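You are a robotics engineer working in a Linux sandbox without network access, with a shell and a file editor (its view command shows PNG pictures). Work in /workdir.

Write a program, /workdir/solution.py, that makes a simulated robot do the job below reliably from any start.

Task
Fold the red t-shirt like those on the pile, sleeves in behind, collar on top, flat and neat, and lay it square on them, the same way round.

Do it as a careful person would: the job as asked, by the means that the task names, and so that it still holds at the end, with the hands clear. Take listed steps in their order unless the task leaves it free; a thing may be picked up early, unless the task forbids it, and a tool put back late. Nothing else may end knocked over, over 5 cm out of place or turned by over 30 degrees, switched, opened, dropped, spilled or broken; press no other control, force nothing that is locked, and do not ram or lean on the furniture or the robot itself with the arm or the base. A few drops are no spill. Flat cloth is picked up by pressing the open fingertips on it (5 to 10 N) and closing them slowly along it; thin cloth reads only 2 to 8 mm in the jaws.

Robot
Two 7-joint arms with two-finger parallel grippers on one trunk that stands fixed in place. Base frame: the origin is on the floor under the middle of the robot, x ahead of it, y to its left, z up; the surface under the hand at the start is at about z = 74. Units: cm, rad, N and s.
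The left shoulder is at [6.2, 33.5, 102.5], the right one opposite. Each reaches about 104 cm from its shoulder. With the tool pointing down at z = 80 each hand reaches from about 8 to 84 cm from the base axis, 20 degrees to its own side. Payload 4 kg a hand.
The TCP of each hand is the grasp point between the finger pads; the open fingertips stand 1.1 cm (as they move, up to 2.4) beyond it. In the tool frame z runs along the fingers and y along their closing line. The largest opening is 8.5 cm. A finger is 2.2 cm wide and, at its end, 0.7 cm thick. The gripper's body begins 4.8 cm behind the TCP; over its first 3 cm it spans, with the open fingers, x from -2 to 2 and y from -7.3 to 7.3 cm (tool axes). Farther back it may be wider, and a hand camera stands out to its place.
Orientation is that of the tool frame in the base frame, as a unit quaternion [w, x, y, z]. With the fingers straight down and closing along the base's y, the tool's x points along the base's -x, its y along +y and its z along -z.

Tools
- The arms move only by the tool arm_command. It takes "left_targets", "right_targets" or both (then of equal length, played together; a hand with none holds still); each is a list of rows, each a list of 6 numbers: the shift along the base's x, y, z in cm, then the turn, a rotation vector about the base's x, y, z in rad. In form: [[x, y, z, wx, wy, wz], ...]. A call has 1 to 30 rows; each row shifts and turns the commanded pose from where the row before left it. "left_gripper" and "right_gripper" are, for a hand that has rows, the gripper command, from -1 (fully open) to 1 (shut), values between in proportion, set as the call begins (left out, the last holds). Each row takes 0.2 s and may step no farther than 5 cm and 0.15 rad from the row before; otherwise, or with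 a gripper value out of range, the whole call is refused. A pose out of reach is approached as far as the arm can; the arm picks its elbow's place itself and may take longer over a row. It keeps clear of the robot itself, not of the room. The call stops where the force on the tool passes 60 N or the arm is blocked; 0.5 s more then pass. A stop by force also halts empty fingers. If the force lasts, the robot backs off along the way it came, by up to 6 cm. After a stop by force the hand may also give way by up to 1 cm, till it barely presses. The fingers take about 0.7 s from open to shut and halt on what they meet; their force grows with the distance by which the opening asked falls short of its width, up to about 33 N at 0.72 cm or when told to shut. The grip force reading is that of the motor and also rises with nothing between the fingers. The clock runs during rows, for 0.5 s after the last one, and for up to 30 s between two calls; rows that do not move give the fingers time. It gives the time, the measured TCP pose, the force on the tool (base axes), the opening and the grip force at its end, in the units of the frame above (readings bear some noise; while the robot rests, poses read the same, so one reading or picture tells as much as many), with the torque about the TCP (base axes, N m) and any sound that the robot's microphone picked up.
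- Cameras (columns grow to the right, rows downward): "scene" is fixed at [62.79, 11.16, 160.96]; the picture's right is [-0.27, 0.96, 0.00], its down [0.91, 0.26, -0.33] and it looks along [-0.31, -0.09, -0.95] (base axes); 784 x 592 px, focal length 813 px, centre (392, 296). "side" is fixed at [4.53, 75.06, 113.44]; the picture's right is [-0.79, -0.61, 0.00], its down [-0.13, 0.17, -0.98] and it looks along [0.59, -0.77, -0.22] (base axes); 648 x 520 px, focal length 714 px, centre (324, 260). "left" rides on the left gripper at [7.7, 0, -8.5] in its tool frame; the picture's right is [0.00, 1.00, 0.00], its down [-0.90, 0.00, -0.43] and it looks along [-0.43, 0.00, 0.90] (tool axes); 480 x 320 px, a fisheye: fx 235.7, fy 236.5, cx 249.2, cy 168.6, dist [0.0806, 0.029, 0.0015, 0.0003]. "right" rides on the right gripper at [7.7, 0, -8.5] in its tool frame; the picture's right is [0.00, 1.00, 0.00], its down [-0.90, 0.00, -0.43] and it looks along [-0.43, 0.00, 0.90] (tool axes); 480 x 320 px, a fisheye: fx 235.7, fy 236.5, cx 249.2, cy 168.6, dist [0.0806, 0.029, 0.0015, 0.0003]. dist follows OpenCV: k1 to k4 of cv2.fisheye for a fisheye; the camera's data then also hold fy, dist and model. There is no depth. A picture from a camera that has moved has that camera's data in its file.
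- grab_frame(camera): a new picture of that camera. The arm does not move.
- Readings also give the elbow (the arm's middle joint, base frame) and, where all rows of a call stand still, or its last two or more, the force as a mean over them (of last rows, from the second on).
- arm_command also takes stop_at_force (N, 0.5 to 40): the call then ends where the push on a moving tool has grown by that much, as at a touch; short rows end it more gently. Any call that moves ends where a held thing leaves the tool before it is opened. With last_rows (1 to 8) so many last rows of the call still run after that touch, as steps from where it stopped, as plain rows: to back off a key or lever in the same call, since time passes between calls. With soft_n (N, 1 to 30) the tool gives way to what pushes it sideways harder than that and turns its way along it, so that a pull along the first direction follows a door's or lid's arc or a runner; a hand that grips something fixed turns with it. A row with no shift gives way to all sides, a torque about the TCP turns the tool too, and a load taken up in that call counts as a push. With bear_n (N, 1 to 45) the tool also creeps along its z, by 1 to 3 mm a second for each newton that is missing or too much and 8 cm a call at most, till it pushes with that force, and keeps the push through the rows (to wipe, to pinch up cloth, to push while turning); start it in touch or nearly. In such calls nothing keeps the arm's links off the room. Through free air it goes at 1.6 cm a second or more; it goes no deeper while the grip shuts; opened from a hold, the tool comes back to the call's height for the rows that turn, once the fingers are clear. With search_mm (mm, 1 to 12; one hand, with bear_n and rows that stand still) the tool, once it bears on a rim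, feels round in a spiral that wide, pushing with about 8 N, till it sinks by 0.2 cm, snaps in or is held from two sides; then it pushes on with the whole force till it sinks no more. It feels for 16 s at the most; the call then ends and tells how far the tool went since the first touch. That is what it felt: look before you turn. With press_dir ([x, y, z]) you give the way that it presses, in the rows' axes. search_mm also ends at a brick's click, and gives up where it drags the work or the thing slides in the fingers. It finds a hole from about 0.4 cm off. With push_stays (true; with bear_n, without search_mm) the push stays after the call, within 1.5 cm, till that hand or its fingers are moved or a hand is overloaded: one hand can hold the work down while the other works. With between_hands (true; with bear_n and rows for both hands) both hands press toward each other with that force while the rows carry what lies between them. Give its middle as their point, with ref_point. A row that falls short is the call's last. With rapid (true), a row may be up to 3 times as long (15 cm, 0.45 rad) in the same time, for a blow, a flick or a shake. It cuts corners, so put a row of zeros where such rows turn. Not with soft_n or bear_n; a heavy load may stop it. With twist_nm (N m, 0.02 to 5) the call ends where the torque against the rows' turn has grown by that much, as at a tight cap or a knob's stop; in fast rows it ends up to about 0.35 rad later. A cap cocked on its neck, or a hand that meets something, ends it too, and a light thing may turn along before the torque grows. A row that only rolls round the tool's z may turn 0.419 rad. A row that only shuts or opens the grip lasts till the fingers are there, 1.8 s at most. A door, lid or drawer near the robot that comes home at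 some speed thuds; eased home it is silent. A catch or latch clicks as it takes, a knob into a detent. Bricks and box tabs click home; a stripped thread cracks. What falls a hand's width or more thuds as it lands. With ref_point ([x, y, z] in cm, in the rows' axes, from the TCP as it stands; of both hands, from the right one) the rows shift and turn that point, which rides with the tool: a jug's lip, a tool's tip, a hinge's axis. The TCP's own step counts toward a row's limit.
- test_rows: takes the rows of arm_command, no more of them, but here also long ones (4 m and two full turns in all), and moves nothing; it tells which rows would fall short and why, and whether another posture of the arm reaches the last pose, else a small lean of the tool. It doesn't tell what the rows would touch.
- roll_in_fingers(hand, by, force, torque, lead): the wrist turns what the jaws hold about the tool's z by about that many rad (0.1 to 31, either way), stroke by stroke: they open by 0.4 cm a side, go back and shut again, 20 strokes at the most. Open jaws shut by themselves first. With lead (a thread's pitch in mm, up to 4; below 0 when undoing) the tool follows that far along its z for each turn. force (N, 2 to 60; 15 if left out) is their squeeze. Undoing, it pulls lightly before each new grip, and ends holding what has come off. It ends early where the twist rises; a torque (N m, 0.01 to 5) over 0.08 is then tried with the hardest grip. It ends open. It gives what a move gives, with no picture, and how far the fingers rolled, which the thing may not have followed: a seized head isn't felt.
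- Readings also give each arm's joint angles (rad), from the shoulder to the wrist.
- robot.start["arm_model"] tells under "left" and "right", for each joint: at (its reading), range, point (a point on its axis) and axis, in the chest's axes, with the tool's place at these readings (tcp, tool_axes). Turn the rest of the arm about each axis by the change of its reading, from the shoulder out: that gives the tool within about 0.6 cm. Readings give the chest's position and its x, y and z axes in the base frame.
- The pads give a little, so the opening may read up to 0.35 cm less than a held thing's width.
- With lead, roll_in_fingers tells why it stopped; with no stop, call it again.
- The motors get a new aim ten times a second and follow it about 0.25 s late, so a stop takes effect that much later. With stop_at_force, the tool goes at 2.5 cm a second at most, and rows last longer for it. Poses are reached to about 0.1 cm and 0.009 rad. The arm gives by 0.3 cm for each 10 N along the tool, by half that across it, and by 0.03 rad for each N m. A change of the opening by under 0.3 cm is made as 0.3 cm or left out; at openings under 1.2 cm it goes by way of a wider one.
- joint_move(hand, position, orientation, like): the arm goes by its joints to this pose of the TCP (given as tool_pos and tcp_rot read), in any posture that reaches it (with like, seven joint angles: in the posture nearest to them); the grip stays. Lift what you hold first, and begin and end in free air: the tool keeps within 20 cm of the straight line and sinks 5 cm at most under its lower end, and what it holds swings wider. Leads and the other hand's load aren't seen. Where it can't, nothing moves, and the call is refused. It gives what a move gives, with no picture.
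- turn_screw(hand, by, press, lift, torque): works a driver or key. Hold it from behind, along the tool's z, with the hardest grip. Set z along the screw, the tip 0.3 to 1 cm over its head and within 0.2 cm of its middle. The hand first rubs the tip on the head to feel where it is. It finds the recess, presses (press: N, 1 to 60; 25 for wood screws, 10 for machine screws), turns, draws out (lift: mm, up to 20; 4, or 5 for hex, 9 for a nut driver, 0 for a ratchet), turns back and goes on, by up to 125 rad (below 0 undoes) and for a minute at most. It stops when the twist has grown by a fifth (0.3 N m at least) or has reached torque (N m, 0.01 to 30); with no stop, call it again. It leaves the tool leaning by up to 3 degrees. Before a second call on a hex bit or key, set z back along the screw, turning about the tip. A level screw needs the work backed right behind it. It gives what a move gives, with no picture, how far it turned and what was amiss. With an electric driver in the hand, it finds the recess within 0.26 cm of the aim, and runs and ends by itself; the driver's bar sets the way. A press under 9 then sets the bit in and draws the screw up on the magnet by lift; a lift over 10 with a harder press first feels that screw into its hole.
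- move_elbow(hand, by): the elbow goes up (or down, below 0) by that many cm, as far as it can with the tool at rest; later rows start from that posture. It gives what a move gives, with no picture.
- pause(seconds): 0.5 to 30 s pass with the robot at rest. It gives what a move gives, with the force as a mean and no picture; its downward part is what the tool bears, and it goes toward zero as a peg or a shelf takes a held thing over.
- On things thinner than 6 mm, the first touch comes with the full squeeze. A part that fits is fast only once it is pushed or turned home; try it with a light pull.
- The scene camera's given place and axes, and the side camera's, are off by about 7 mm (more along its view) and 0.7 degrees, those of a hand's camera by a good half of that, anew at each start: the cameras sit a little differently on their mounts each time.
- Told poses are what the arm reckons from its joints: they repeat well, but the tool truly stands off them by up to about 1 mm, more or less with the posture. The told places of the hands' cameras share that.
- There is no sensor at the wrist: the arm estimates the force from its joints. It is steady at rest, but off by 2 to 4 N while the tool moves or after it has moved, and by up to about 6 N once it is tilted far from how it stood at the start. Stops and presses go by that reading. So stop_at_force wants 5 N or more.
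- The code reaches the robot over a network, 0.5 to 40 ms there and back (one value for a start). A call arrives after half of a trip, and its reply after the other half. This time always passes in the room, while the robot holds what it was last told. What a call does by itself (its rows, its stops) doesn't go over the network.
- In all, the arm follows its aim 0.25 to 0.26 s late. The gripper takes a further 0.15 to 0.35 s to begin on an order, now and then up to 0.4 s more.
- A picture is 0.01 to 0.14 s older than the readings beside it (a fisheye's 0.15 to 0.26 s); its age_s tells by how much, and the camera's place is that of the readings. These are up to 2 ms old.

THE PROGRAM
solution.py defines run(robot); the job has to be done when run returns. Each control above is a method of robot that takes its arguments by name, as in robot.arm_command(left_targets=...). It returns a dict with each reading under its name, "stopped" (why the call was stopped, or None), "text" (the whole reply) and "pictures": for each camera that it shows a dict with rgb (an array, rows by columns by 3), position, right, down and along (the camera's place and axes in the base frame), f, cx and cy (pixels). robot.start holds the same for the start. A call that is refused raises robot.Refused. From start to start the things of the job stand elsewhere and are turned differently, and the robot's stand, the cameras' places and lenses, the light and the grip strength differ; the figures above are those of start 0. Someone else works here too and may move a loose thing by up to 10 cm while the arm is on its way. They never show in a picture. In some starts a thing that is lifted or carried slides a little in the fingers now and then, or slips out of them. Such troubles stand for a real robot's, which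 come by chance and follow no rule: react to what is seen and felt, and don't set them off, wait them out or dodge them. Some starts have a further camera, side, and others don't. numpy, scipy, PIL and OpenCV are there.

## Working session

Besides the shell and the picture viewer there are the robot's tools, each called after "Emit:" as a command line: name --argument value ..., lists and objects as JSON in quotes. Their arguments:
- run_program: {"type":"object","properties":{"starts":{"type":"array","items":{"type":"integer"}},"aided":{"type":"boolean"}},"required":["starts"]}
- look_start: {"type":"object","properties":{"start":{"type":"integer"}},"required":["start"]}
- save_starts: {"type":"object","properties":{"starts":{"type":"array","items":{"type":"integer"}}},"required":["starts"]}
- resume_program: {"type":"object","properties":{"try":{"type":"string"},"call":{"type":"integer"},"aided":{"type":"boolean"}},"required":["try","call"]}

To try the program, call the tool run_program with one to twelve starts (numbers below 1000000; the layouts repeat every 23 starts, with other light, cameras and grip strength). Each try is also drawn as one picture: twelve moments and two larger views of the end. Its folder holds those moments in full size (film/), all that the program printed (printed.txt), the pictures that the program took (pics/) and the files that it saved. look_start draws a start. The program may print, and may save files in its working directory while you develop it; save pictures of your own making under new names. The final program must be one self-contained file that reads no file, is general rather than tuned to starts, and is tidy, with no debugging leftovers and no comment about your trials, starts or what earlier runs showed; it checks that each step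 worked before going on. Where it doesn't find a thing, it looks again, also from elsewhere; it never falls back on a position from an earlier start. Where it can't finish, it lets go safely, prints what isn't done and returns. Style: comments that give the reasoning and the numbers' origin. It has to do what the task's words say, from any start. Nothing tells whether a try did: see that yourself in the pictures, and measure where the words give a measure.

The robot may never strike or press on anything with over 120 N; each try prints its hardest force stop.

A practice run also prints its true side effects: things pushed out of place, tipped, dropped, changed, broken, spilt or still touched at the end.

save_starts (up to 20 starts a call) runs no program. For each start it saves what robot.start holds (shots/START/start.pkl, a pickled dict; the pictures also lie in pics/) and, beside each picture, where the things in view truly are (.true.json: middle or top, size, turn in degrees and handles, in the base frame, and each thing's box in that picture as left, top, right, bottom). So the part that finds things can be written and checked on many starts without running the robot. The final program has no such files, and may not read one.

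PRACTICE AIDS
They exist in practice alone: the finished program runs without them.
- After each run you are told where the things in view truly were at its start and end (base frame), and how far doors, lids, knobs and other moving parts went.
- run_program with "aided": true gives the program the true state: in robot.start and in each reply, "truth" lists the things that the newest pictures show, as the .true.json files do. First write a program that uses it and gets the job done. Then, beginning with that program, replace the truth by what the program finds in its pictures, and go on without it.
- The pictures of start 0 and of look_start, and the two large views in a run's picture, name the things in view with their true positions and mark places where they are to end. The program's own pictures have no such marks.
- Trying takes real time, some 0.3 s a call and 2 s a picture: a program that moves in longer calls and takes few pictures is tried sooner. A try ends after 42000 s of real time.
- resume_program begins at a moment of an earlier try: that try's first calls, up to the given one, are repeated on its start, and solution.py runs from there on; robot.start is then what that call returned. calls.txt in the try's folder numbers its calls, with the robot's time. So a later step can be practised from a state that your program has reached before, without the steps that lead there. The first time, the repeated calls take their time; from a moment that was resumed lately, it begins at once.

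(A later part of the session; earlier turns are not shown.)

```bash
cd /workdir; ls; ls w; wc -l w/*.py; cat w/build.sh
```

```text
pics
runs
shots
solution.py
start0
w
a_motion.py
b_vision.py
build.sh
c_job.py
cam.py
e2.py
e3.py
lib0.py
m_scene0.png
m_scene1.png
mock.py
mock2.py
mont.py
o1.png
o1.py
ps.log
red.py
s.png
s2.png
scenes
sheet.py
t1.py
t2.py
t3.py
t4.py
t5.py
v6.py
v6b.py
x_log.py
x_survey.py
z1.png
z1.py
  200 w/a_motion.py
  246 w/b_vision.py
  485 w/c_job.py
   22 w/cam.py
   19 w/e2.py
   53 w/e3.py
   90 w/lib0.py
   23 w/mock.py
   87 w/mock2.py
   21 w/mont.py
   16 w/o1.py
   13 w/red.py
   10 w/sheet.py
   22 w/t1.py
   12 w/t2.py
   25 w/t3.py
   23 w/t4.py
   17 w/t5.py
   14 w/v6.py
   20 w/v6b.py
   72 w/x_log.py
    5 w/x_survey.py
   14 w/z1.py
 1509 total
#!/bin/bash
# build.sh minutes extra-files...
m=$1; shift
cd /workdir/w; cat a_motion.py b_vision.py c_job.py x_log.py "$@" > /workdir/solution.py
echo "DEADLINE=$(( $(date +%s) + m*60 ))" >> /workdir/solution.py
```

```bash
cd /workdir; cat w/a_motion.py
```

```text
import cv2
import numpy as np
from scipy.spatial.transform import Rotation

LEFT, RIGHT = "left", "right"
HANDS = (LEFT, RIGHT)
SIDE = {LEFT: 1, RIGHT: -1}
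OTHER = {LEFT: RIGHT, RIGHT: LEFT}
UP = np.array([0.0, 0.0, 1.0])


class Mishap(Exception):
    """A step did not work as planned; the job goes on from a fresh look."""


# ---------------------------------------------------------------- plane geometry

def unit(a):
    return np.stack([np.cos(a), np.sin(a)], -1)


def angle(v):
    v = np.asarray(v)
    return np.arctan2(v[..., 1], v[..., 0])


def wrap(a):
    return (a + np.pi) % (2 * np.pi) - np.pi


def length(v):
    return np.linalg.norm(v, axis=-1)


def placed(place, points):
    """Points (u ahead, v to the left) of the frame place = (x, y, turn), in the base frame."""
    place, points = np.asarray(place, float), np.asarray(points, float)
    ahead, left = unit(place[..., 2]), unit(place[..., 2] + np.pi / 2)
    return place[..., :2] + points[..., :1] * ahead + points[..., 1:] * left


def seen_from(place, points):
    """The inverse of placed."""
    d = np.asarray(points, float) - place[:2]
    return np.stack([d @ unit(place[2]), d @ unit(place[2] + np.pi / 2)], -1)


def lattice(us, vs):
    return np.stack(np.meshgrid(us, vs, indexing="ij"), -1)


def along_line(points, step):
    """Evenly spaced points along a polyline."""
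    points = np.asarray(points, float)
    run = np.r_[0, np.cumsum(length(np.diff(points, axis=0)))]
    at = np.arange(0, run[-1], step)
    return np.stack([np.interp(at, run, column) for column in points.T], -1)


# ---------------------------------------------------------------- the arms
# A pose is (x, y, z, heading, lean x, lean y): the place of the shut fingertips, the compass
# direction of the camera's side of the hand, and how far the fingers point away from straight down.

SHOULDER = {hand: np.array([6.2, 33.4 * SIDE[hand], 102.5]) for hand in HANDS}
UPPER_ARM, FOREARM, HAND_LENGTH = 42.1, 31.45, 33.35    # from the joints of the arm model
TIP = 2.4                                               # shut fingertips beyond the TCP
CAMERA = np.array([7.7, 0.0, -8.5 - TIP])               # from the fingertips, in tool axes
WIDE_OPEN = 8.5


def tool_axes(pose):
    c, s = unit(pose[3])
    straight_down = np.array([[c, s, 0], [s, -c, 0], [0, 0, -1.0]])
    return Rotation.from_rotvec([pose[5], -pose[4], 0]).as_matrix() @ straight_down


def bearing(hand, point):
    return angle(np.asarray(point)[..., :2] - SHOULDER[hand][:2])


def raised(pose, by):
    return pose + np.array([0, 0, by, 0, 0, 0])


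def stretch(hand, point, lean):
    """Distance from shoulder to wrist (73.5 with a straight elbow) for each lean vector."""
    tilt = length(lean)[..., None]
    fingers = np.concatenate([lean * np.sinc(tilt / np.pi), -np.cos(tilt)], -1)
    return length(point - HAND_LENGTH * fingers - SHOULDER[hand])


def in_air(hand, xy, z, heading, lean=(0.0, 0.0)):
    """The pose at a point with the given lean, and as much more, outward, as reach demands."""
    point = np.r_[xy, z]
    leans = lean + np.arange(0, 1.8, 0.01)[:, None] * unit(bearing(hand, xy))
    need = stretch(hand, point, leans)
    return np.r_[point, heading, leans[np.argmax(need <= max(69.0, need.min() + 0.6))]]


def facing_out(hand, xy, heading):
    """Of the two headings along a line, the one that points away from the shoulder."""
    out = bearing(hand, xy)
    return out + (heading - out + np.pi / 2) % np.pi - np.pi / 2


def on_cloth(hand, xy, z, heading, opening, least=0.0):
    """The pose that sets both open fingertips down at height z, or None if out of reach.

    Both tips touch only if the hand leans square to its closing line, so at a far point the
    heading gives way toward the arm's own bearing. `least` is a lean that is wanted anyway.
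    """
    outward = facing_out(hand, xy, heading)
    short = np.interp(opening, [0, 2, 4, 6], [0, 0.05, 0.23, 0.55])    # open fingers are shorter
    for share, most in ((0, 0.5), (0.25, 0.5), (0.5, 0.5), (0.75, 0.6), (1, 1.0)):
        yielded = share * (bearing(hand, xy) - outward)
        ahead = unit((heading if least else outward) + yielded)
        for tilt in np.arange(least, most, 0.02):
            # A leaning finger, 2.2 cm wide, stands on its rear corner.
            point = np.r_[xy + 0.5 * min(1, 4 * tilt) * ahead, z + 1.1 * np.sin(tilt) - short]
            if max(stretch(hand, point + dz * UP, tilt * ahead) for dz in (0, 3)) < 71:
                return np.r_[point, heading + yielded, tilt * ahead]
    return None


class Arms:
    """Moves the hands through poses and keeps track of where they were sent."""

    def __init__(self, robot):
        self.robot, self.reading = robot, robot.start
        self.aim = {}
        for hand in HANDS:
            # The last joint tells which way round the heading is wound.
            wound = -SIDE[hand] * self.reading[hand + "_joint angles"][6]
            heading = bearing(hand, self.reading[hand + "_tool_pos"]) + wound
            self.aim[hand] = self.measured(hand, heading)

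    def measured(self, hand, heading):
        axes = Rotation.from_quat(np.roll(self.reading[hand + "_tcp_rot"], -1)).as_matrix()
        fingers = axes[:, 2]
        lean = unit(angle(fingers)) * np.arccos(np.clip(-fingers[2], -1, 1))
        upright = Rotation.from_rotvec([-lean[1], lean[0], 0]).apply(axes[:, 0])
        tip = self.reading[hand + "_tool_pos"] + TIP * fingers
        return np.r_[tip, heading + wrap(angle(upright) - heading), lean]

    def opening(self, hand):
        return self.reading[hand + "_gripper_width"]

    @staticmethod
    def rows(start, end, count):
        poses = np.linspace(start, end, count + 1)
        axes = np.array([tool_axes(pose) for pose in poses])
        shifts = np.diff(poses[:, :3] - TIP * axes[:, :, 2], axis=0)
        turns = Rotation.from_matrix(axes[1:] @ axes[:-1].transpose(0, 2, 1)).as_rotvec()
        return np.hstack([shifts, turns])

    def move(self, paths, opening=None, **options):
        """Takes each hand through its list of poses, all in step; opening is set at the start."""
        rows, sent = {hand: [] for hand in paths}, {hand: [self.aim[hand]] for hand in paths}
        for poses in zip(*paths.values()):
            count = 1
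            while True:
                leg = {h: self.rows(sent[h][-1], pose, count) for h, pose in zip(paths, poses)}
                every = np.vstack(list(leg.values()))
                excess = max(length(every[:, :3]).max() / 4.95, length(every[:, 3:]).max() / 0.148)
                if excess <= 1:
                    break
                count = max(count + 1, int(count * excess))
            for hand, pose in zip(paths, poses):
                rows[hand] += leg[hand].tolist()
                sent[hand] += list(np.linspace(sent[hand][-1], pose, count + 1)[1:])
        total = len(sent[hand]) - 1
        if opening is not None:
            options.update({hand + "_gripper": 1 - 2 * opening / WIDE_OPEN for hand in paths})
        for first in range(0, total, 30):
            last = min(first + 30, total)
            targets = {hand + "_targets": rows[hand][first:last] for hand in paths}
            self.reading = self.robot.arm_command(**targets, **options)
            trouble = self.reading["stopped"] or ("out of reach" in self.reading["text"] and "out of reach")
            for hand in paths:
                goal = sent[hand][last]
                reached = self.measured(hand, (sent[hand][first][3] + goal[3]) / 2)
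                if length(reached[:3] - goal[:3]) > 2:
                    trouble = trouble or "the %s hand fell short" % hand
            for hand in paths:
                passed = np.array(sent[hand][first:last + 1])
                nearest = passed[np.argmin(length(passed[:, :3] - self.reading[hand + "_tool_pos"]))]
                self.aim[hand] = self.measured(hand, nearest[3]) if trouble else passed[-1]
            if trouble:
                raise Mishap(trouble)

    def picture(self, hand):
        """A picture by this hand's camera, with balls that cover the other arm."""
        shot = dict(self.robot.grab_frame(camera=hand)["pictures"][hand])
        pose = self.aim[OTHER[hand]]
        axes = tool_axes(pose)
        limb = [pose[:3] - 4 * axes[:, 2], pose[:3] - HAND_LENGTH * axes[:, 2],
                self.reading[OTHER[hand] + "_elbow"], SHOULDER[OTHER[hand]]]
        shot["balls"] = [(point, 7.5) for point in along_line(limb, 7)] + [(pose[:3] + axes @ CAMERA, 5)]
        return shot
```

```bash
cd /workdir; cat w/b_vision.py
```

```text
# ---------------------------------------------------------------- seeing

def resample(shot, points):
    """A fisheye picture's colours at these points, and how well it sees each (0: not at all)."""
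    rays = (points - shot["position"]).astype(np.float32)
    x, y, z = (rays @ np.float32(shot[axis]) for axis in ("right", "down", "along"))
    off_axis = np.hypot(x, y) + 1e-6
    theta = np.arctan2(off_axis, z)
    scale = theta * np.polyval(np.r_[shot["dist"][::-1], 1].astype(np.float32), theta ** 2) / off_axis
    col = np.float32(shot["cx"] + shot["f"] * scale * x)
    row = np.float32(shot["cy"] + shot["fy"] * scale * y)
    rgb = cv2.remap(np.ascontiguousarray(shot["rgb"][..., :3]), col, row, cv2.INTER_LINEAR)
    # The hand's own fingers fill the picture from 25 rows under its centre on.
    border = np.minimum(np.minimum(col, shot["rgb"].shape[1] - 1 - col), np.minimum(row, shot["cy"] + 22 - row))
    distance = length(rays)
    weight = np.clip(border / 12, 0, 1) * (rays[..., 2] / distance) ** 4 * (30 / distance) ** 2
    for centre, radius in shot["balls"]:
        to_ball = np.float32(centre - shot["position"])
        nearest = np.clip(rays @ to_ball / distance, 0, distance)
        weight[to_ball @ to_ball - 2 * nearest * (rays @ to_ball) / distance + nearest ** 2 < radius ** 2] = 0
    return rgb, weight


def chroma(rgb):
    """log(R/G) and log(G/B): these stay the same in light and shade."""
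    return -np.diff(np.log(np.float32(rgb) + 4), axis=-1)


def redness(rgb):
    """1 for the shirt, 0 for all else. log(RB/G^2) is about 0.6 for red and 0 or less for wood."""
    tint = chroma(rgb)
    return np.clip((np.minimum(tint[..., 0] - tint[..., 1], tint[..., 0] - 0.2) - 0.1) / 0.3, 0, 1)


def disc(radius):
    return cv2.getStructuringElement(cv2.MORPH_ELLIPSE, (2 * int(radius) + 1,) * 2)


class TopView:
    """Several pictures thrown onto the level z and merged, as if seen from straight above."""

    def __init__(self, shots, centre, half, z, cell=0.2):
        self.cell, self.origin = cell, np.asarray(centre[:2], float) - half
        steps = np.arange(0, 2 * half, cell)
        self.xy = self.origin + lattice(steps, steps)
        points = np.dstack([self.xy, np.full(self.xy.shape[:2], z)])
        self.layers = [resample(shot, points) for shot in shots]
        self.weight = sum(weight for _, weight in self.layers)

    def merged(self, score):
        return sum(score(rgb) * weight for rgb, weight in self.layers) / (self.weight + 1e-9)

    def at(self, image, points):
        """The image's values at points of the base frame."""
        index = np.rint((np.asarray(points) - self.origin) / self.cell).astype(int)
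        index = np.clip(index, 0, image.shape[0] - 1)
        return image[index[..., 0], index[..., 1]]

    def shape(self, mask, thinnest=0.4):
        """The largest patch of a mask, or None if there is none."""
        mask = cv2.morphologyEx(np.uint8(mask), cv2.MORPH_OPEN, disc(thinnest / self.cell))
        contours, _ = cv2.findContours(mask, cv2.RETR_EXTERNAL, cv2.CHAIN_APPROX_NONE)
        contour = max(contours, key=cv2.contourArea, default=None)
        if contour is None or cv2.contourArea(contour) * self.cell ** 2 < 40:
            return None
        return Shape(self, contour)

    def red(self):
        return self.shape(self.merged(redness) > 0.5)


class Shape:
    """A patch on a top view, with its outline running anticlockwise in steps of STEP."""

    STEP = 0.5

    def __init__(self, view, contour):
        self.view = view
        self.mask = cv2.drawContours(np.zeros(view.weight.shape, np.uint8), [contour], 0, 1, -1)
        self.area = self.mask.sum() * view.cell ** 2
        self.middle = view.xy[self.mask > 0].mean(0)
        inner, outer = (cv2.distanceTransform(m, cv2.DIST_L2, 5) for m in (self.mask, 1 - self.mask))
        self.signed = (inner - outer - (self.mask - 0.5)) * view.cell
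        points = view.origin + contour[:, 0, ::-1] * view.cell
        if cv2.contourArea(np.float32(points), True) < 0:
            points = points[::-1]
        points = sum(np.roll(points, k, 0) for k in range(-2, 3)) / 5
        self.outline = along_line(np.vstack([points, points[:1]]), self.STEP)

    def depth(self, points):
        """How far inside the outline the points lie (below 0: outside)."""
        return self.view.at(self.signed, points)

    def whole(self):
        """Whether the pictures show all round the patch."""
        unseen = np.pad(self.view.weight[1:-1, 1:-1] <= 0, 1, constant_values=True)
        return not (unseen & (self.signed > -1)).any()

    def edge(self, start, direction):
        """The point where a ray from inside leaves the patch."""
        ray = start + np.arange(0, 60, 0.1)[:, None] * direction
        return ray[np.argmax(self.depth(ray) < 0)]

    def corners(self, least=0.8):
        """Indices of the outline's points where it turns by over `least` rad within 3.5 cm."""
        k = int(3.5 / self.STEP)
        turn = wrap(angle(np.roll(self.outline, -k, 0) - self.outline)
                    - angle(self.outline - np.roll(self.outline, k, 0)))
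        around = np.max([np.roll(turn, shift) for shift in range(-k, k + 1)], 0)
        return np.flatnonzero((turn >= around) & (turn > least))

    def inside_of(self, tip, by):
        """The point `by` in from a tip, toward the middle of the cloth round it, and that direction."""
        near = tip + lattice(*[np.arange(-4, 4.1, 0.25)] * 2).reshape(-1, 2)
        near = near[(length(near - tip) < 4) & (self.depth(near) > 0)]
        inward = angle(near.mean(0) - tip)
        return tip + by * unit(inward), inward

    def fit(self, border, place, shift, turn):
        """The place, near the given one, that lays the border on the outline, and the mean misfit."""
        for _ in range(4):
            steps = np.linspace(-1, 1, 13)
            grid = np.stack(np.meshgrid(shift * steps, shift * steps, turn * steps), -1).reshape(-1, 3)
            points = placed((place + grid)[:, None], border)
            # Beyond 2 cm a point belongs to some other edge, and must not pull.
            misfit = np.minimum(np.abs(self.depth(points)), 2).mean(1) + 1e-3 * length(grid[:, :2])
            place = place + grid[np.argmin(misfit)]
            shift, turn = shift / 3, turn / 3
        return place, misfit.min()


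class Box:
    """A rectangle on the table: its place (middle and direction) and size."""

    def __init__(self, place, long, wide):
        self.place, self.long, self.wide = place, long, wide

    def distance(self, points):
        """How far points lie outside it (below 0: inside)."""
        beyond = np.abs(seen_from(self.place, points)) - (self.long / 2, self.wide / 2)
        return length(np.maximum(beyond, 0)) + np.minimum(beyond.max(-1), 0)


def find_table_and_pile(view, shirt):
    """The table top as a Box, and the patch on it that is neither wood nor red (or None)."""
    tint = np.dstack([view.merged(lambda rgb: chroma(rgb)[..., k]) for k in (0, 1)])
    wood = np.median(tint[(length(view.xy - shirt.middle) < 35) & (view.weight > 0)], axis=0)
    warmth = tint @ wood / (wood @ wood)
    light = view.merged(lambda rgb: np.log(rgb.sum(-1) + 30.0))
    dyed = (length(tint - warmth[..., None].clip(0, 1) * wood) > 0.3) & (view.weight > 0)
    plain = (view.weight > 0) & (cv2.dilate(np.uint8(dyed), disc(3 / view.cell)) == 0)
    # Going out from the shirt in each direction, the table ends at the first long straight line
    # across which colour and brightness jump: by 0.4 or more, where planks and shadows give 0.25.
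    out, across, turns = np.arange(4, 120, 0.5), np.arange(-30, 30.1, 2), np.radians(np.arange(360))
    edges = []
    for turn in turns:
        points = placed(np.r_[shirt.middle, turn], lattice(out, across))
        warm, bright, known = (view.at(image, points) for image in (warmth, light, plain))
        jump = (warm[:-4] - warm[4:] + np.abs(bright[:-4] - bright[4:])) * (known[:-4] & known[4:])
        line = np.percentile(jump, 40, axis=1)
        first = np.argmax(line >= min(0.35, 0.9 * line.max()))
        at = first + np.argmax(line[first:first + 5])
        edges.append((out[at + 2], np.minimum(jump[at], 1).mean()) if line[at] > 0.15 else (out[-1], 0))
    edges = np.array(edges).reshape(4, 90, 2)
    best = np.argmax(edges[..., 1].sum(0))
    ahead, left, behind, right = edges[:, best, 0]
    middle = placed(np.r_[shirt.middle, turns[best]], ((ahead - behind) / 2, (left - right) / 2))
    table = Box(np.r_[middle, turns[best]], ahead + behind, left + right)
    other = (length(tint - wood) > 0.3) & (view.weight > 0) & (table.distance(view.xy) < -2) & (shirt.signed < -1)
    return table, view.shape(other & dyed, thinnest=4) or view.shape(other, thinnest=6)


def folded_outline(long, wide):
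    """A folded shirt round its middle. The shoulders slope by 2.2 cm and the neck dips by 1.6."""
    u, v = long / 2, wide / 2
    half = [(-u, 0), (-u, v), (u - 2.2, v), (u - 1.2, 6.2), (u, 5.1), (u - 1.2, 2.8), (u - 1.6, 0)]
    return along_line(half + [(a, -b) for a, b in half[-2::-1]], 0.7)


class Folded(Box):
    """The box of a folded shirt, directed toward its collar."""

    def __init__(self, shape):
        self.shape = shape
        square = np.radians(cv2.minAreaRect(np.float32(shape.outline))[2])
        fits = []
        for turn in square + np.arange(4) * np.pi / 2:
            place = np.r_[shape.middle, wrap(turn)]
            own = seen_from(place, shape.outline)
            place[:2] = placed(place, (own.min(0) + own.max(0)) / 2)
            size = np.ptp(own, axis=0) - (0, 0.4)
            fits.append((*shape.fit(folded_outline(*size), place, 1.0, 0.1), size))
        fits.sort(key=lambda fit: fit[1])
        self.place, self.misfit, (self.long, self.wide) = fits[0]
        self.sure = fits[1][1] / fits[0][1]


# The red shirt laid flat, measured in pictures of it.
SHIRT_LENGTH = 43.0     # hem to the collar's tips
SHIRT_WIDTH = 30.5


def find_hem(shirt, toward_collar=None):
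    """The hem's left and right corner if it lies free: a straight edge of the shirt's width
    between two corners, with cloth behind it and none beside it. Otherwise None."""
    best, outline = (1.7, None), shirt.outline
    corners = shirt.corners()
    for i in corners:
        for j in corners:
            span = length(outline[j] - outline[i])
            count = (j - i) % len(outline)
            if not 23 < span < 34 or count * shirt.STEP > 1.25 * span:
                continue
            place = np.r_[outline[j], angle(outline[j] - outline[i]) + np.pi / 2]
            bow = np.abs(seen_from(place, np.roll(outline, -i, 0)[:count])[:, 0]).max()
            behind = shirt.depth(placed(place, lattice(np.arange(3, 14), np.linspace(3, span - 3, 12)))) > 0
            beside = shirt.depth(placed(place, lattice(np.arange(0, 7), [-6, -4, span + 4, span + 6]))) > 0
            doubt = bow / 2.5 + 8 * (1 - behind.mean()) + 3 * beside.mean() + abs(span - SHIRT_WIDTH + 1) / 5
            if toward_collar is not None:
                doubt += 0.6 * abs(wrap(place[2] - toward_collar))
            if doubt < best[0]:
                best = (doubt, (outline[i], outline[j]))
    find_hem.doubt = best[0]
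    return best[1]


def seam_strength(view, curve, places):
    """For each place of a curve, how much darker the cloth is on it than 0.6 cm to either side."""
    brightness = cv2.GaussianBlur(view.merged(lambda rgb: np.log(rgb.sum(-1) + 12.0)), (0, 0), 0.15 / view.cell)
    normal = unit(angle(np.gradient(curve, axis=0)) + np.pi / 2)
    on, inner, outer = (view.at(brightness, placed(places[:, None], curve + k * normal)) for k in (0, -0.6, 0.6))
    return np.clip(np.minimum(inner, outer) - on, -0.04, 0.04).mean(1)


def find_neck(view, guess):
    """The front neckline's place (midway between the collar's tips) near a guess, and how
    clearly it stands out from the plain cloth, in standard deviations."""
    arc = np.linspace(-1.25, 1.25, 31)
    curve = np.stack([-5.6 * np.cos(arc), 5.7 * np.sin(arc)], -1)
    grid = np.stack(np.meshgrid(np.arange(-2.5, 2.6, 0.2), np.arange(-4, 4.1, 0.2), [0]), -1).reshape(-1, 3)
    places = np.c_[placed(guess, grid[:, :2]), guess[2] + grid[:, 2]]
    strength = seam_strength(view, curve, places)
    spread = 1.5 * np.median(np.abs(strength - np.median(strength)))
    return places[np.argmax(strength)], (strength.max() - np.median(strength)) / spread
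```

```bash
cd /workdir; cat w/c_job.py
```

```text
# ---------------------------------------------------------------- the job

PINCH_OPENING = 3.0     # gathers a ridge 1.5 cm high, which is enough to carry the shirt
LOOK_HEIGHT = 38.0      # fingertips over the table; a picture then spans 42 cm of it
DRAG = 8.0
FOLD_HEADING = 1
FOLD_LIFT = 14.0
FOLD_OVER = 0.0
LET_GO = 1.3
MID_FORWARD = 0.0


def strain(left, right, z, line=False):
    """How awkward it is to have the hands at these points, z over the table. 0 is easy."""
    cost = 0
    for hand, own, other in ((LEFT, left, right), (RIGHT, right, left)):
        arm = own - SHOULDER[hand][:2]
        reach = length(arm)
        # An upright hand reaches 71 cm. In the air it may lean freely, and then reaches 100.
        cost = cost + (np.maximum(reach - (71 if z < 5 else 84), 0) / 8) ** 2 + (np.maximum(38 - reach, 0) / 5) ** 2
        if line:
            # To pinch along a fold the hand may only lean along it.
            cost = cost + (np.maximum(reach - 71, 0) * np.sin(angle(other - own) - angle(arm)) / 6) ** 2
        share = np.clip(((other - SHOULDER[hand][:2]) * arm).sum(-1) / reach ** 2, 0, 1)
        gap = length(SHOULDER[hand][:2] + share[..., None] * arm - other)
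        # Each hand is 15 cm wide, and has to stay on its own side of the other arm.
        crossed = SIDE[hand] * wrap(bearing(hand, other) - angle(arm)) > 0
        gap = np.where(crossed, -gap, gap)
        cost = cost + (np.maximum(np.minimum(22, 0.9 * length(own - other)) - gap, 0) / 2.5) ** 2
    return cost


def shared_out(points):
    """Gives one of two points to each hand."""
    a, b = points
    return dict(zip(HANDS, (a, b) if strain(a, b, 0) <= strain(b, a, 0) else (b, a)))


class Job:
    def __init__(self, robot):
        self.arms = Arms(robot)
        self.table_z = 74.0
        self.table = self.pile = self.pile_top = self.shirt = None

    # ------------------------------------------------------------ looking

    def parked(self, hand):
        return in_air(hand, SHOULDER[hand][:2] + (26, 0), self.table_z + 34, 0)

    def eye(self, hand, xy, height, target, heading):
        """The pose at xy (or as near as an upright hand gets) whose camera shows the target."""
        arm = xy - SHOULDER[hand][:2]
        arm = arm * np.clip(length(arm), 26, 88 - height) / length(arm)
        pose = np.r_[SHOULDER[hand][:2] + arm, self.table_z + height, heading, 0, 0]
        for _ in range(3):
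            ray = np.r_[target, self.table_z] - pose[:3] - tool_axes(pose) @ CAMERA
            # The middle of what the fingers leave free lies 0.12 rad behind their own direction.
            pose[4:] = unit(angle(ray)) * np.arctan2(length(ray[:2]), -ray[2]) + 0.12 * unit(heading)
        return pose

    def pictures(self, poses, hands=None):
        """Goes to the poses and takes pictures; the last row lets the arms come to rest."""
        self.arms.move({hand: [pose, pose] for hand, pose in poses.items()})
        return [self.arms.picture(hand) for hand in hands or poses]

    def rise(self):
        """Lifts the hands clear of everything on the table."""
        aims = self.arms.aim
        low = [hand for hand in HANDS if aims[hand][2] < self.table_z + 12]
        if low:
            self.arms.move({h: [in_air(h, aims[h][:2], self.table_z + 14, aims[h][3])] for h in low})

    def survey(self):
        """Looks over all that is in reach, more widely if need be. Returns the pile's rough place."""
        shots = []
        for spread in (0.0, 0.7, -0.5):
            for far in (-8, 22, 62):
                spots = {hand: np.array([38.0, 20 * SIDE[hand]]) for hand in HANDS}
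                shots += self.pictures({h: self.eye(h, xy, LOOK_HEIGHT, xy + far * unit(spread * SIDE[h]), spread * SIDE[h])
                                        for h, xy in spots.items()})
            view = TopView(shots, (55, 0), 100, self.table_z, 0.5)
            self.shirt = view.red()
            if self.shirt is not None:
                self.table, pile = find_table_and_pile(view, self.shirt)
                if pile is not None:
                    return pile.middle
        raise Mishap("no red shirt or no pile in sight")

    def feel_height(self, xy, start):
        """Touches what lies at xy, coming down from height start, and returns its height."""
        hand = min(HANDS, key=lambda h: length(xy - SHOULDER[h][:2]))
        low = on_cloth(hand, xy, self.table_z, bearing(hand, xy), 0)
        if low is None:
            raise Mishap("the pile is out of reach")
        over = in_air(hand, low[:2], start + 4, low[3])
        low[4:] = over[4:]
        self.arms.move({hand: [over, raised(over, -4)], OTHER[hand]: [self.parked(OTHER[hand])] * 2}, opening=0)
        for _ in range(4):
            try:
                self.arms.move({hand: [raised(low, -2)]}, stop_at_force=7)
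                break
            except Mishap:
                # The force reading is noisy. A true touch pushes back with 13 N when pressed 4 mm more.
                touch = self.arms.aim[hand]
                self.arms.move({hand: [raised(touch, -0.4)]})
                if self.arms.reading[hand + "_force"][2] > 7:
                    self.arms.move({hand: [raised(touch, 3), in_air(hand, touch[:2], self.table_z + 18, touch[3])]},
                                   opening=PINCH_OPENING)
                    return touch[2] - 1.1 * np.sin(length(touch[4:]))
        raise Mishap("felt nothing where the pictures show a surface")

    def views_from_above(self, target, height):
        """Four pictures by the nearer hand. Opposite headings cancel the error of its camera's mount."""
        hand = min(HANDS, key=lambda h: length(target - SHOULDER[h][:2]))
        out, shots = bearing(hand, target), []
        for heading in (out + 1.4, out - 1.4):
            for ahead in (-4, 4):
                xy = target + (ahead - 6) * unit(heading)
                shots += self.pictures({hand: self.eye(hand, xy, height, target + ahead * unit(heading), heading),
                                        OTHER[hand]: self.parked(OTHER[hand])}, [hand])
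        return shots

    def look_at_pile(self, near):
        for height in (29, 40):
            shots = self.views_from_above(near, height)
            # The top shirt's outline lies about 1 cm under its top.
            view = TopView(shots, near, 30, self.pile_top - 1)
            if self.pile is None:
                middle = length(view.xy - near) < 4
                self.pile_tint = np.median(np.vstack([chroma(rgb)[middle & (w > 0)] for rgb, w in view.layers]), 0)
            shape = view.shape(view.merged(self.like_pile) > 0.5, thinnest=0.6)
            if shape is not None and shape.whole():
                self.pile = Folded(shape)
                return
            near = near if shape is None else shape.middle
        raise Mishap("the pile is not in full view")

    def like_pile(self, rgb):
        return np.clip(1.5 - length(chroma(rgb) - self.pile_tint) / 0.28, 0, 1)

    def look_at_shirt(self, near, spread=9.0):
        """Both cameras look at the shirt till its whole outline is seen."""
        self.rise()
        for attempt in range(3):
            spots = {h: near - 10 * unit(bearing(h, near)) + (0, 8 * SIDE[h]) for h in HANDS}
            shots = []
            for ahead in (spread, -spread):
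                headings = {h: bearing(h, near) / 2 for h in HANDS}
                shots += self.pictures({h: self.eye(h, spots[h], LOOK_HEIGHT, near + ahead * unit(headings[h]), headings[h])
                                        for h in HANDS})
            shirt = TopView(shots, near, 40, self.table_z + 0.4).red()
            if shirt is not None and shirt.whole():
                self.shirt = shirt
                return shirt
            if shirt is None:
                self.survey()
            near, spread = (shirt or self.shirt).middle, spread + 5
        raise Mishap("the shirt is not in full view")

    def get_bearings(self):
        near = self.survey()
        spots = lattice(np.arange(30, 70, 2), np.arange(-50, 50, 2)).reshape(-1, 2)
        bare = np.minimum(np.minimum(-self.table.distance(spots), -self.shirt.depth(spots)), length(spots - near) - 16)
        reach = np.min([length(spots - SHOULDER[hand][:2]) for hand in HANDS], 0)
        self.table_z = self.feel_height(spots[np.argmax(np.minimum(bare, 12) - np.abs(reach - 50) / 10)], self.table_z + 4)
        self.pile_top = self.feel_height(near, self.table_z + 12)
        self.look_at_pile(near)

    # ------------------------------------------------------------ planning

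    def best_place(self, cloth, grips, most_turn=1.4):
        """Where to lay the shirt so that its outline `cloth` stays on bare table and the hands can
        take all the grips: (left point, right point, height, whether it is a fold line)."""
        places = np.stack(np.meshgrid(np.arange(34, 86, 2.0), np.arange(-60, 61, 2.0),
                                      np.arange(-most_turn, most_turn + 0.01, 0.1)), -1).reshape(-1, 3)
        cost = 0.3 * np.abs(places[:, 2])
        for point in along_line(cloth + cloth[:1], 7):
            spot = placed(places, point)
            room = np.minimum(-self.table.distance(spot), self.pile.distance(spot) - 1)
            cost += (np.maximum(5 - room, 0) / 2.5) ** 2
        for left, right, z, line in grips:
            a, b = placed(places, left), placed(places, right)
            cost += np.minimum(strain(a, b, z, line), strain(b, a, z, line)) if line else strain(a, b, z)
        self.plan_cost = cost.min()
        return places[np.argmin(cost)]

    # ------------------------------------------------------------ handling cloth

    def check_unmoved(self, hand, point):
        """A last look from close by: the cloth round the point must lie as the shirt was seen."""
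        view = TopView([self.arms.picture(hand)], point, 6, self.table_z + 0.4)
        seen = (view.weight > 0) & (length(view.xy - point) < 5.5)
        depth = self.shirt.depth(view.xy)
        wrong = np.where(view.merged(redness) > 0.5, depth < -1.5, depth > 1.5)
        self.wrong = wrong[seen].sum() / max(seen.sum(), 1)
        if self.wrong > 0.15:
            raise Mishap("the shirt has been moved")

    def pinch(self, grips, thickness=0.1, hover=7.0, lean=None):
        """Pinches the cloth at {hand: (point, direction of the ridge)}."""
        poses = {}
        for hand, (xy, heading) in grips.items():
            if lean is None:
                heading = facing_out(hand, xy, heading)
            poses[hand] = on_cloth(hand, xy, self.table_z + thickness, heading, PINCH_OPENING, lean[hand] if lean else 0)
            if poses[hand] is None:
                raise Mishap("the cloth is out of reach")
        self.arms.move({h: [in_air(h, pose[:2], pose[2] + hover, pose[3], pose[4:])] for h, pose in poses.items()},
                       opening=PINCH_OPENING)
        for hand, (xy, _) in grips.items():
            self.check_unmoved(hand, xy)
        self.arms.move({h: [raised(pose, 2.5), raised(pose, 0.6), pose] for h, pose in poses.items()})
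        # Tiny rows keep the tips on the table while the fingers shut.
        self.arms.move({h: [pose + (0.05 * k, 0, 0.02 * k, 0, 0, 0) for k in (1, 2, 1, 0)] for h, pose in poses.items()}, opening=0)
        self.check_held(poses)
        return poses

    def check_held(self, hands):
        for hand in hands:
            if self.arms.opening(hand) < 0.08:
                raise Mishap("the %s hand holds no cloth" % hand)

    def carried(self, stations, lean=None):
        """Paths for both hands through stations (left point, right point, height over the table).
        The hands turn with the line between them, so the cloth is not twisted."""
        aims = self.arms.aim
        here = np.r_[aims[LEFT][:3], aims[RIGHT][:3]]
        line, turned = angle(here[:2] - here[3:5]), 0.0
        paths = {hand: [] for hand in HANDS}
        for left, right, height in stations:
            there = np.r_[left, self.table_z + height, right, self.table_z + height]
            count = int(length((there - here).reshape(2, 3)).max() / 4.3) + 1
            spans = np.linspace(length(here[:2] - here[3:5]), length(left - right), count + 1)[1:]
            for points, span in zip(np.linspace(here, there, count + 1)[1:].reshape(-1, 2, 3), spans):
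                turned += wrap(angle(points[0] - points[1]) - line - turned)
                for hand, point in zip(HANDS, points):
                    xy = points[:, :2].mean(0) + SIDE[hand] * span / 2 * unit(line + turned)
                    heading = aims[hand][3] + turned
                    paths[hand].append(in_air(hand, xy, point[2], heading, (lean[hand] if lean else 0) * unit(heading)))
            here = there
        for hand in HANDS:
            # A leaning hand's lower finger must not scrape when it opens.
            paths[hand][-1][2] += 1.2 * np.sin(length(paths[hand][-1][4:]))
        return paths

    def carry(self, stations, lean=None):
        self.arms.move(self.carried(stations, lean))
        self.check_held(HANDS)

    def let_go(self):
        aims = self.arms.aim
        self.arms.move({h: [aims[h]] + [in_air(h, aims[h][:2], aims[h][2] + up, aims[h][3], aims[h][4:]) for up in (3, 12)]
                        for h in HANDS}, opening=PINCH_OPENING + 0.5)

    def span(self):
        return length(self.arms.aim[LEFT][:3] - self.arms.aim[RIGHT][:3])

    @staticmethod
    def across(place, u, span, height):
        """A station with the hands side by side, u along the frame `place`."""
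        return placed(place, (u, span / 2)), placed(place, (u, -span / 2)), height

    def halfway(self, station, share, span, height):
        """A station part of the way from where the hands are to another one."""
        left, right = (self.arms.aim[h][:2] * (1 - share) + point * share for h, point in zip(HANDS, station))
        return self.across(np.r_[(left + right) / 2, angle(left - right) - np.pi / 2], 0, span, height)

    # ------------------------------------------------------------ opening the heap

    def draw_out(self, tip, place):
        """One hand lifts the shirt by a tip and draws it out along the table; the other takes its far
        end. Both hands then hold corners of the shirt. Returns the hand that took the tip."""
        point, inward = self.shirt.inside_of(tip, 2.2)
        hand = LEFT if on_cloth(LEFT, point, self.table_z, inward, PINCH_OPENING) is not None else RIGHT
        other, side = OTHER[hand], SIDE[hand]
        self.arms.move({other: [self.parked(other)]})
        heading = self.pinch({hand: (point, inward)}, hover=11)[hand][3]
        # Hanging by a corner the shirt is up to 47 cm long.
        stops = [(point, 22), (placed(place, (-10, -22 * side)), 47), (placed(place, (-10, 14 * side)), 10)]
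        headings = np.linspace(heading, place[2], 3)
        path = [raised(self.arms.aim[hand], 3)] + [in_air(hand, xy, self.table_z + z, a) for (xy, z), a in zip(stops, headings)]
        self.arms.move({hand: path})
        end = placed(place, (-10, -17 * side))
        out = bearing(other, end)
        shots = self.pictures({hand: in_air(hand, placed(place, (-10, 21 * side)), self.table_z + 10, place[2]),
                               other: self.eye(other, end - 7 * unit(out), 24, end, out)}, [other])
        self.check_held([hand])
        self.shirt = TopView(shots, end, 26, self.table_z + 0.4).red()
        if self.shirt is None:
            raise Mishap("the shirt's far end is not in sight")
        tip = self.shirt.outline[np.argmax(length(self.shirt.outline - self.arms.aim[hand][:2]))]
        self.pinch({other: self.shirt.inside_of(tip, 1.8)})
        return hand

    def lay_by_corners(self, place):
        """Lifts the shirt by the two corners in hand and lays it down away from the robot."""
        span = min(self.span() + 0.5, 41)
        top = self.across(place, -19, span, 36)
        self.carry([self.halfway(top, 0.3, span - 2, 18), top])
        self.carry([self.across(place, 11, span, 6), self.across(place, 16, span, 1.5)])
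        held = {hand: self.arms.aim[hand][:2] for hand in HANDS}
        self.let_go()
        self.look_at_shirt(place[:2])
        return held

    def open_out(self, tip):
        """Spreads the shirt by two of its corners till its hem lies free, and returns the hem."""
        place = self.best_place([(-20, -22), (18, -24), (18, 24), (-20, 22)],
                                [((16, 20), (16, -20), 0, False), ((-10, 14), (-10, -14), 0, False),
                                 ((-19, 20), (-19, -20), 36, False)], most_turn=0.9)
        anchor = self.draw_out(tip, place)
        for attempt in range(3):
            if attempt:
                # The second corner was no sleeve: try the one farthest from the first corner instead.
                corners = self.shirt.outline[self.shirt.corners()]
                fresh = corners[np.min([length(corners - point) for point in held.values()], 0) > 10]
                if not len(fresh):
                    break
                tips = {anchor: corners[np.argmin(length(corners - held[anchor]))],
                        OTHER[anchor]: fresh[np.argmax(length(fresh - held[anchor]))]}
                if strain(tips[LEFT], tips[RIGHT], 0) > 20:
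                    break
                self.pinch({hand: self.shirt.inside_of(point, 1.8) for hand, point in tips.items()})
            held = self.lay_by_corners(place)
            hem = find_hem(self.shirt, place[2])
            if hem is not None:
                return hem
        raise Mishap("the hem did not come free")

    def outermost_tip(self):
        """The corner that sticks out most; of about equal ones the nearest to the pile, so that the
        shirt is drawn away from it."""
        corners = self.shirt.outline[self.shirt.corners(0.4)]
        out = length(corners - self.shirt.middle)
        corners = corners[out > out.max() - 1.5]
        return corners[np.argmin(self.pile.distance(corners))]

    # ------------------------------------------------------------ laying flat

    def lay_by_hem(self, hem):
        """Hangs the shirt by its hem and lays it toward the robot. Returns the place of its middle."""
        half = SHIRT_LENGTH / 2
        toward_collar = angle(hem[0] - hem[1]) - np.pi / 2
        folds = [((half - 4, v), (1.5 - half, v), 0, True) for v in (9, -9)]
        place = self.best_place([(-half, -16), (0, -17), (10, -24), (half + DRAG / 2, -9), (half + DRAG / 2, 9), (10, 24), (0, 17), (-half, 16)],
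                                folds + [((-20, 13.5), (-20, -13.5), 0, False), ((-1, 8), (-1, -8), 0, False),
                                         ((20 + DRAG, 13.5), (20 + DRAG, -13.5), 42, False)])
        grips = {}
        for hand, corner in zip(HANDS, hem):
            grips[hand] = (self.shirt.inside_of(corner, 2.4)[0], toward_collar + np.pi / 2 * HEM_HEADING)
        self.pinch(grips)
        span = self.span() + np.clip((27 - self.span()) / 2, 0, 1)
        top = self.across(place, 20 + DRAG, span, 42.5)
        self.carry([self.halfway(top, 0.02, span - 0.5, 3), self.halfway(top, 0.5, span - 0.5, 28), top])
        self.carry([self.across(place, -16.5, span, 3.5), self.across(place, -20, span, LET_GO)])
        self.let_go()
        self.look_at_shirt(place[:2])
        return place

    def measure_flat(self, place):
        """Finds hem and neck of the shirt that lies at about this place."""
        half, shirt = SHIRT_LENGTH / 2, self.shirt
        side = [(-half, 0), (-half, SHIRT_WIDTH / 2), (2, SHIRT_WIDTH / 2)]
        top = [(half - 3.7, 12), (half - 1.2, 6.4), (half, 5.3), (half - 1.6, 0)]
        border = np.vstack([along_line(np.array(part) * (1, s), 1.2) for part in (side, top) for s in (1, -1)])
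        place, misfit = shirt.fit(border, place, 6, 0.25)
        neck = placed(place, (half - 3, 0))
        hand = min(HANDS, key=lambda h: length(neck - SHOULDER[h][:2]))
        out = bearing(hand, neck)
        eye = self.eye(hand, neck - 7 * unit(out), 12, neck, out)
        close = TopView(self.pictures({hand: eye, OTHER[hand]: self.parked(OTHER[hand])}, [hand]), neck, 13, self.table_z + 0.4, 0.1)
        neck, front = find_neck(close, np.r_[placed(place, (half, 0)), place[2]])
        ahead, left = unit(place[2]), unit(place[2] + np.pi / 2)
        sides = np.array([[shirt.edge(p, s * left) for s in (1, -1)] for p in placed(place, lattice(np.arange(-17, 1, 2), [0])[:, 0])])
        widths = length(sides[:, 0] - sides[:, 1])
        hem = shirt.edge(sides[:3].mean((0, 1)), -ahead)
        own = seen_from(place, shirt.outline)
        corners = [shirt.outline[np.argmax(own @ (-1, s))] for s in (1, -1)]
        self.flat = dict(misfit=misfit, front=front, neck_off=seen_from(place, neck[:2]) - (half, 0), widths=widths.round(1), long=length(neck[:2] - hem))
        self.close = close
        if front < 4:
            neck = placed(place, (half, 0))
        return hem, neck[:2], corners, (widths.min() > 27 and misfit < 0.8)

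    # ------------------------------------------------------------ folding

    def fold_under(self, ends, outward):
        """Pinches both ends of a fold line and lifts it till all beyond it hangs free. Drawn back
        outward and down, the shirt lays that part under itself."""
        ends = shared_out(ends)
        line = angle(ends[LEFT] - ends[RIGHT])
        poses = self.pinch({h: (xy, line if FOLD_HEADING else bearing(h, xy)) for h, xy in ends.items()})
        stations = [(*(ends[h] + out * outward for h in HANDS), z)
                    for out, z in ((-1, 2.5), (1 - FOLD_LIFT, FOLD_LIFT), (FOLD_OVER - 1.5, LET_GO + 1.5))]
        paths = self.carried(stations)
        for hand in HANDS:
            paths[hand].append(poses[hand] + np.r_[FOLD_OVER * outward, LET_GO, 0, 0, 0])
        self.arms.move(paths)
        self.check_held(HANDS)
        self.let_go()

    def fold_sides(self, hem, neck):
        """Folds both sides, with their sleeves, in behind. Returns the place of the strip's middle."""
        place = np.r_[(hem + neck) / 2, angle(neck - hem)]
        half, wide = length(neck - hem) / 2, self.pile.wide + 0.5
        line = wide / 2
        for side in (1, -1):
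            ahead, outward = unit(place[2]), side * unit(place[2] + np.pi / 2)
            middle = placed(place, (0, side * line))
            ends = [self.shirt.edge(middle, s * ahead) - 1.7 * s * ahead for s in (1, -1)]
            self.fold_under(ends, outward)
            shirt = self.look_at_shirt(place[:2])
            border = np.vstack([along_line([(half - 4, side * line), (-half, side * line), (-half, -side * 8)], 1),
                                along_line([(half - 2.2, 8), (half, 5.3), (half - 1.6, 0), (half, -5.3), (half - 2.2, -8)], 1)])
            place, misfit = shirt.fit(border, place, 4, 0.15)
            self.flat = dict(misfit=misfit)
        return place

    def lay_on_pile(self, place):
        """Pinches the strip at its waist, so that both halves hang back to back, and lays them on the pile."""
        self.look_at_pile(self.pile.place[:2])
        shirt, pile = self.shirt, self.pile
        ahead, left = unit(place[2]), unit(place[2] + np.pi / 2)
        own = seen_from(place, shirt.outline)
        upper = pile.long + 0.5
        waist = placed(place, (own[:, 0].max() - upper, 0))
        edges = [shirt.edge(waist, s * left) for s in (1, -1)]
        self.flat = dict(long=np.ptp(own[:, 0]), wide=length(edges[0] - edges[1]))
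        grips, lean = {}, {}
        for hand, edge in zip(HANDS, edges):
            # The camera may face the other hand or away, whichever winds the wrist less here and at
            # the pile. Facing it, the hand has to lean so that the camera stands back.
            point, corner = edge - 1.7 * SIDE[hand] * left, placed(pile.place, (-pile.long / 2, 8 * SIDE[hand]))
            wound = [max(abs(place[2] + turn - bearing(hand, point)), abs(pile.place[2] + turn - bearing(hand, corner)))
                     for turn in (SIDE[hand] * np.pi / 2, -SIDE[hand] * np.pi / 2)]
            facing = wound[1] < wound[0]
            grips[hand] = (point, place[2] + (-1 if facing else 1) * SIDE[hand] * np.pi / 2)
            lean[hand] = 0.42 * facing
        self.pinch(grips, thickness=0.3, lean=lean)
        span, top = self.span(), self.pile_top - self.table_z
        here = np.r_[(edges[0] + edges[1]) / 2, place[2]]
        far = self.across(pile.place, pile.long / 2 + 1.5, span, top + upper + 1)
        self.carry([self.across(here, 0.1 * MID_FORWARD, span, 3), self.across(here, MID_FORWARD, span, upper + top + 1), far], lean)
        near = -pile.long / 2
        self.carry([self.across(pile.place, pile.long / 2 + 1, span, top + upper - 3),
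                    self.across(pile.place, near + 3.5, span, top + 3.5), self.across(pile.place, near + 1, span, top + LET_GO + 0.7)], lean)
        self.let_go()

    def look_at_result(self):
        shots = self.views_from_above(self.pile.place[:2], 32)
        shape = TopView(shots, self.pile.place[:2], 30, self.pile_top + 0.8).red()
        if shape is not None:
            self.shirt = shape
            own = seen_from(self.pile.place, shape.outline)
            self.flat = dict(lo=own.min(0), hi=own.max(0), pile=(self.pile.long / 2, self.pile.wide / 2), area=shape.area)

    def attempt(self):
        self.look_at_shirt(self.shirt.middle)
        hem = find_hem(self.shirt)
        if hem is None or strain(*hem, 0) > 20:
            hem = self.open_out(self.outermost_tip())
        for _ in range(2):
            place = self.lay_by_hem(hem)
            hem_middle, neck, hem, flat = self.measure_flat(place)
            if flat:
                break
        place = self.fold_sides(hem_middle, neck)
        self.lay_on_pile(place)
        self.look_at_result()


HEM_HEADING = 1


def run(robot):
    job = Job(robot)
    job.get_bearings()
    for _ in range(5):
        try:
            job.attempt()
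            return
        except Mishap as mishap:
            print("starting again:", mishap)
            job.let_go()
```

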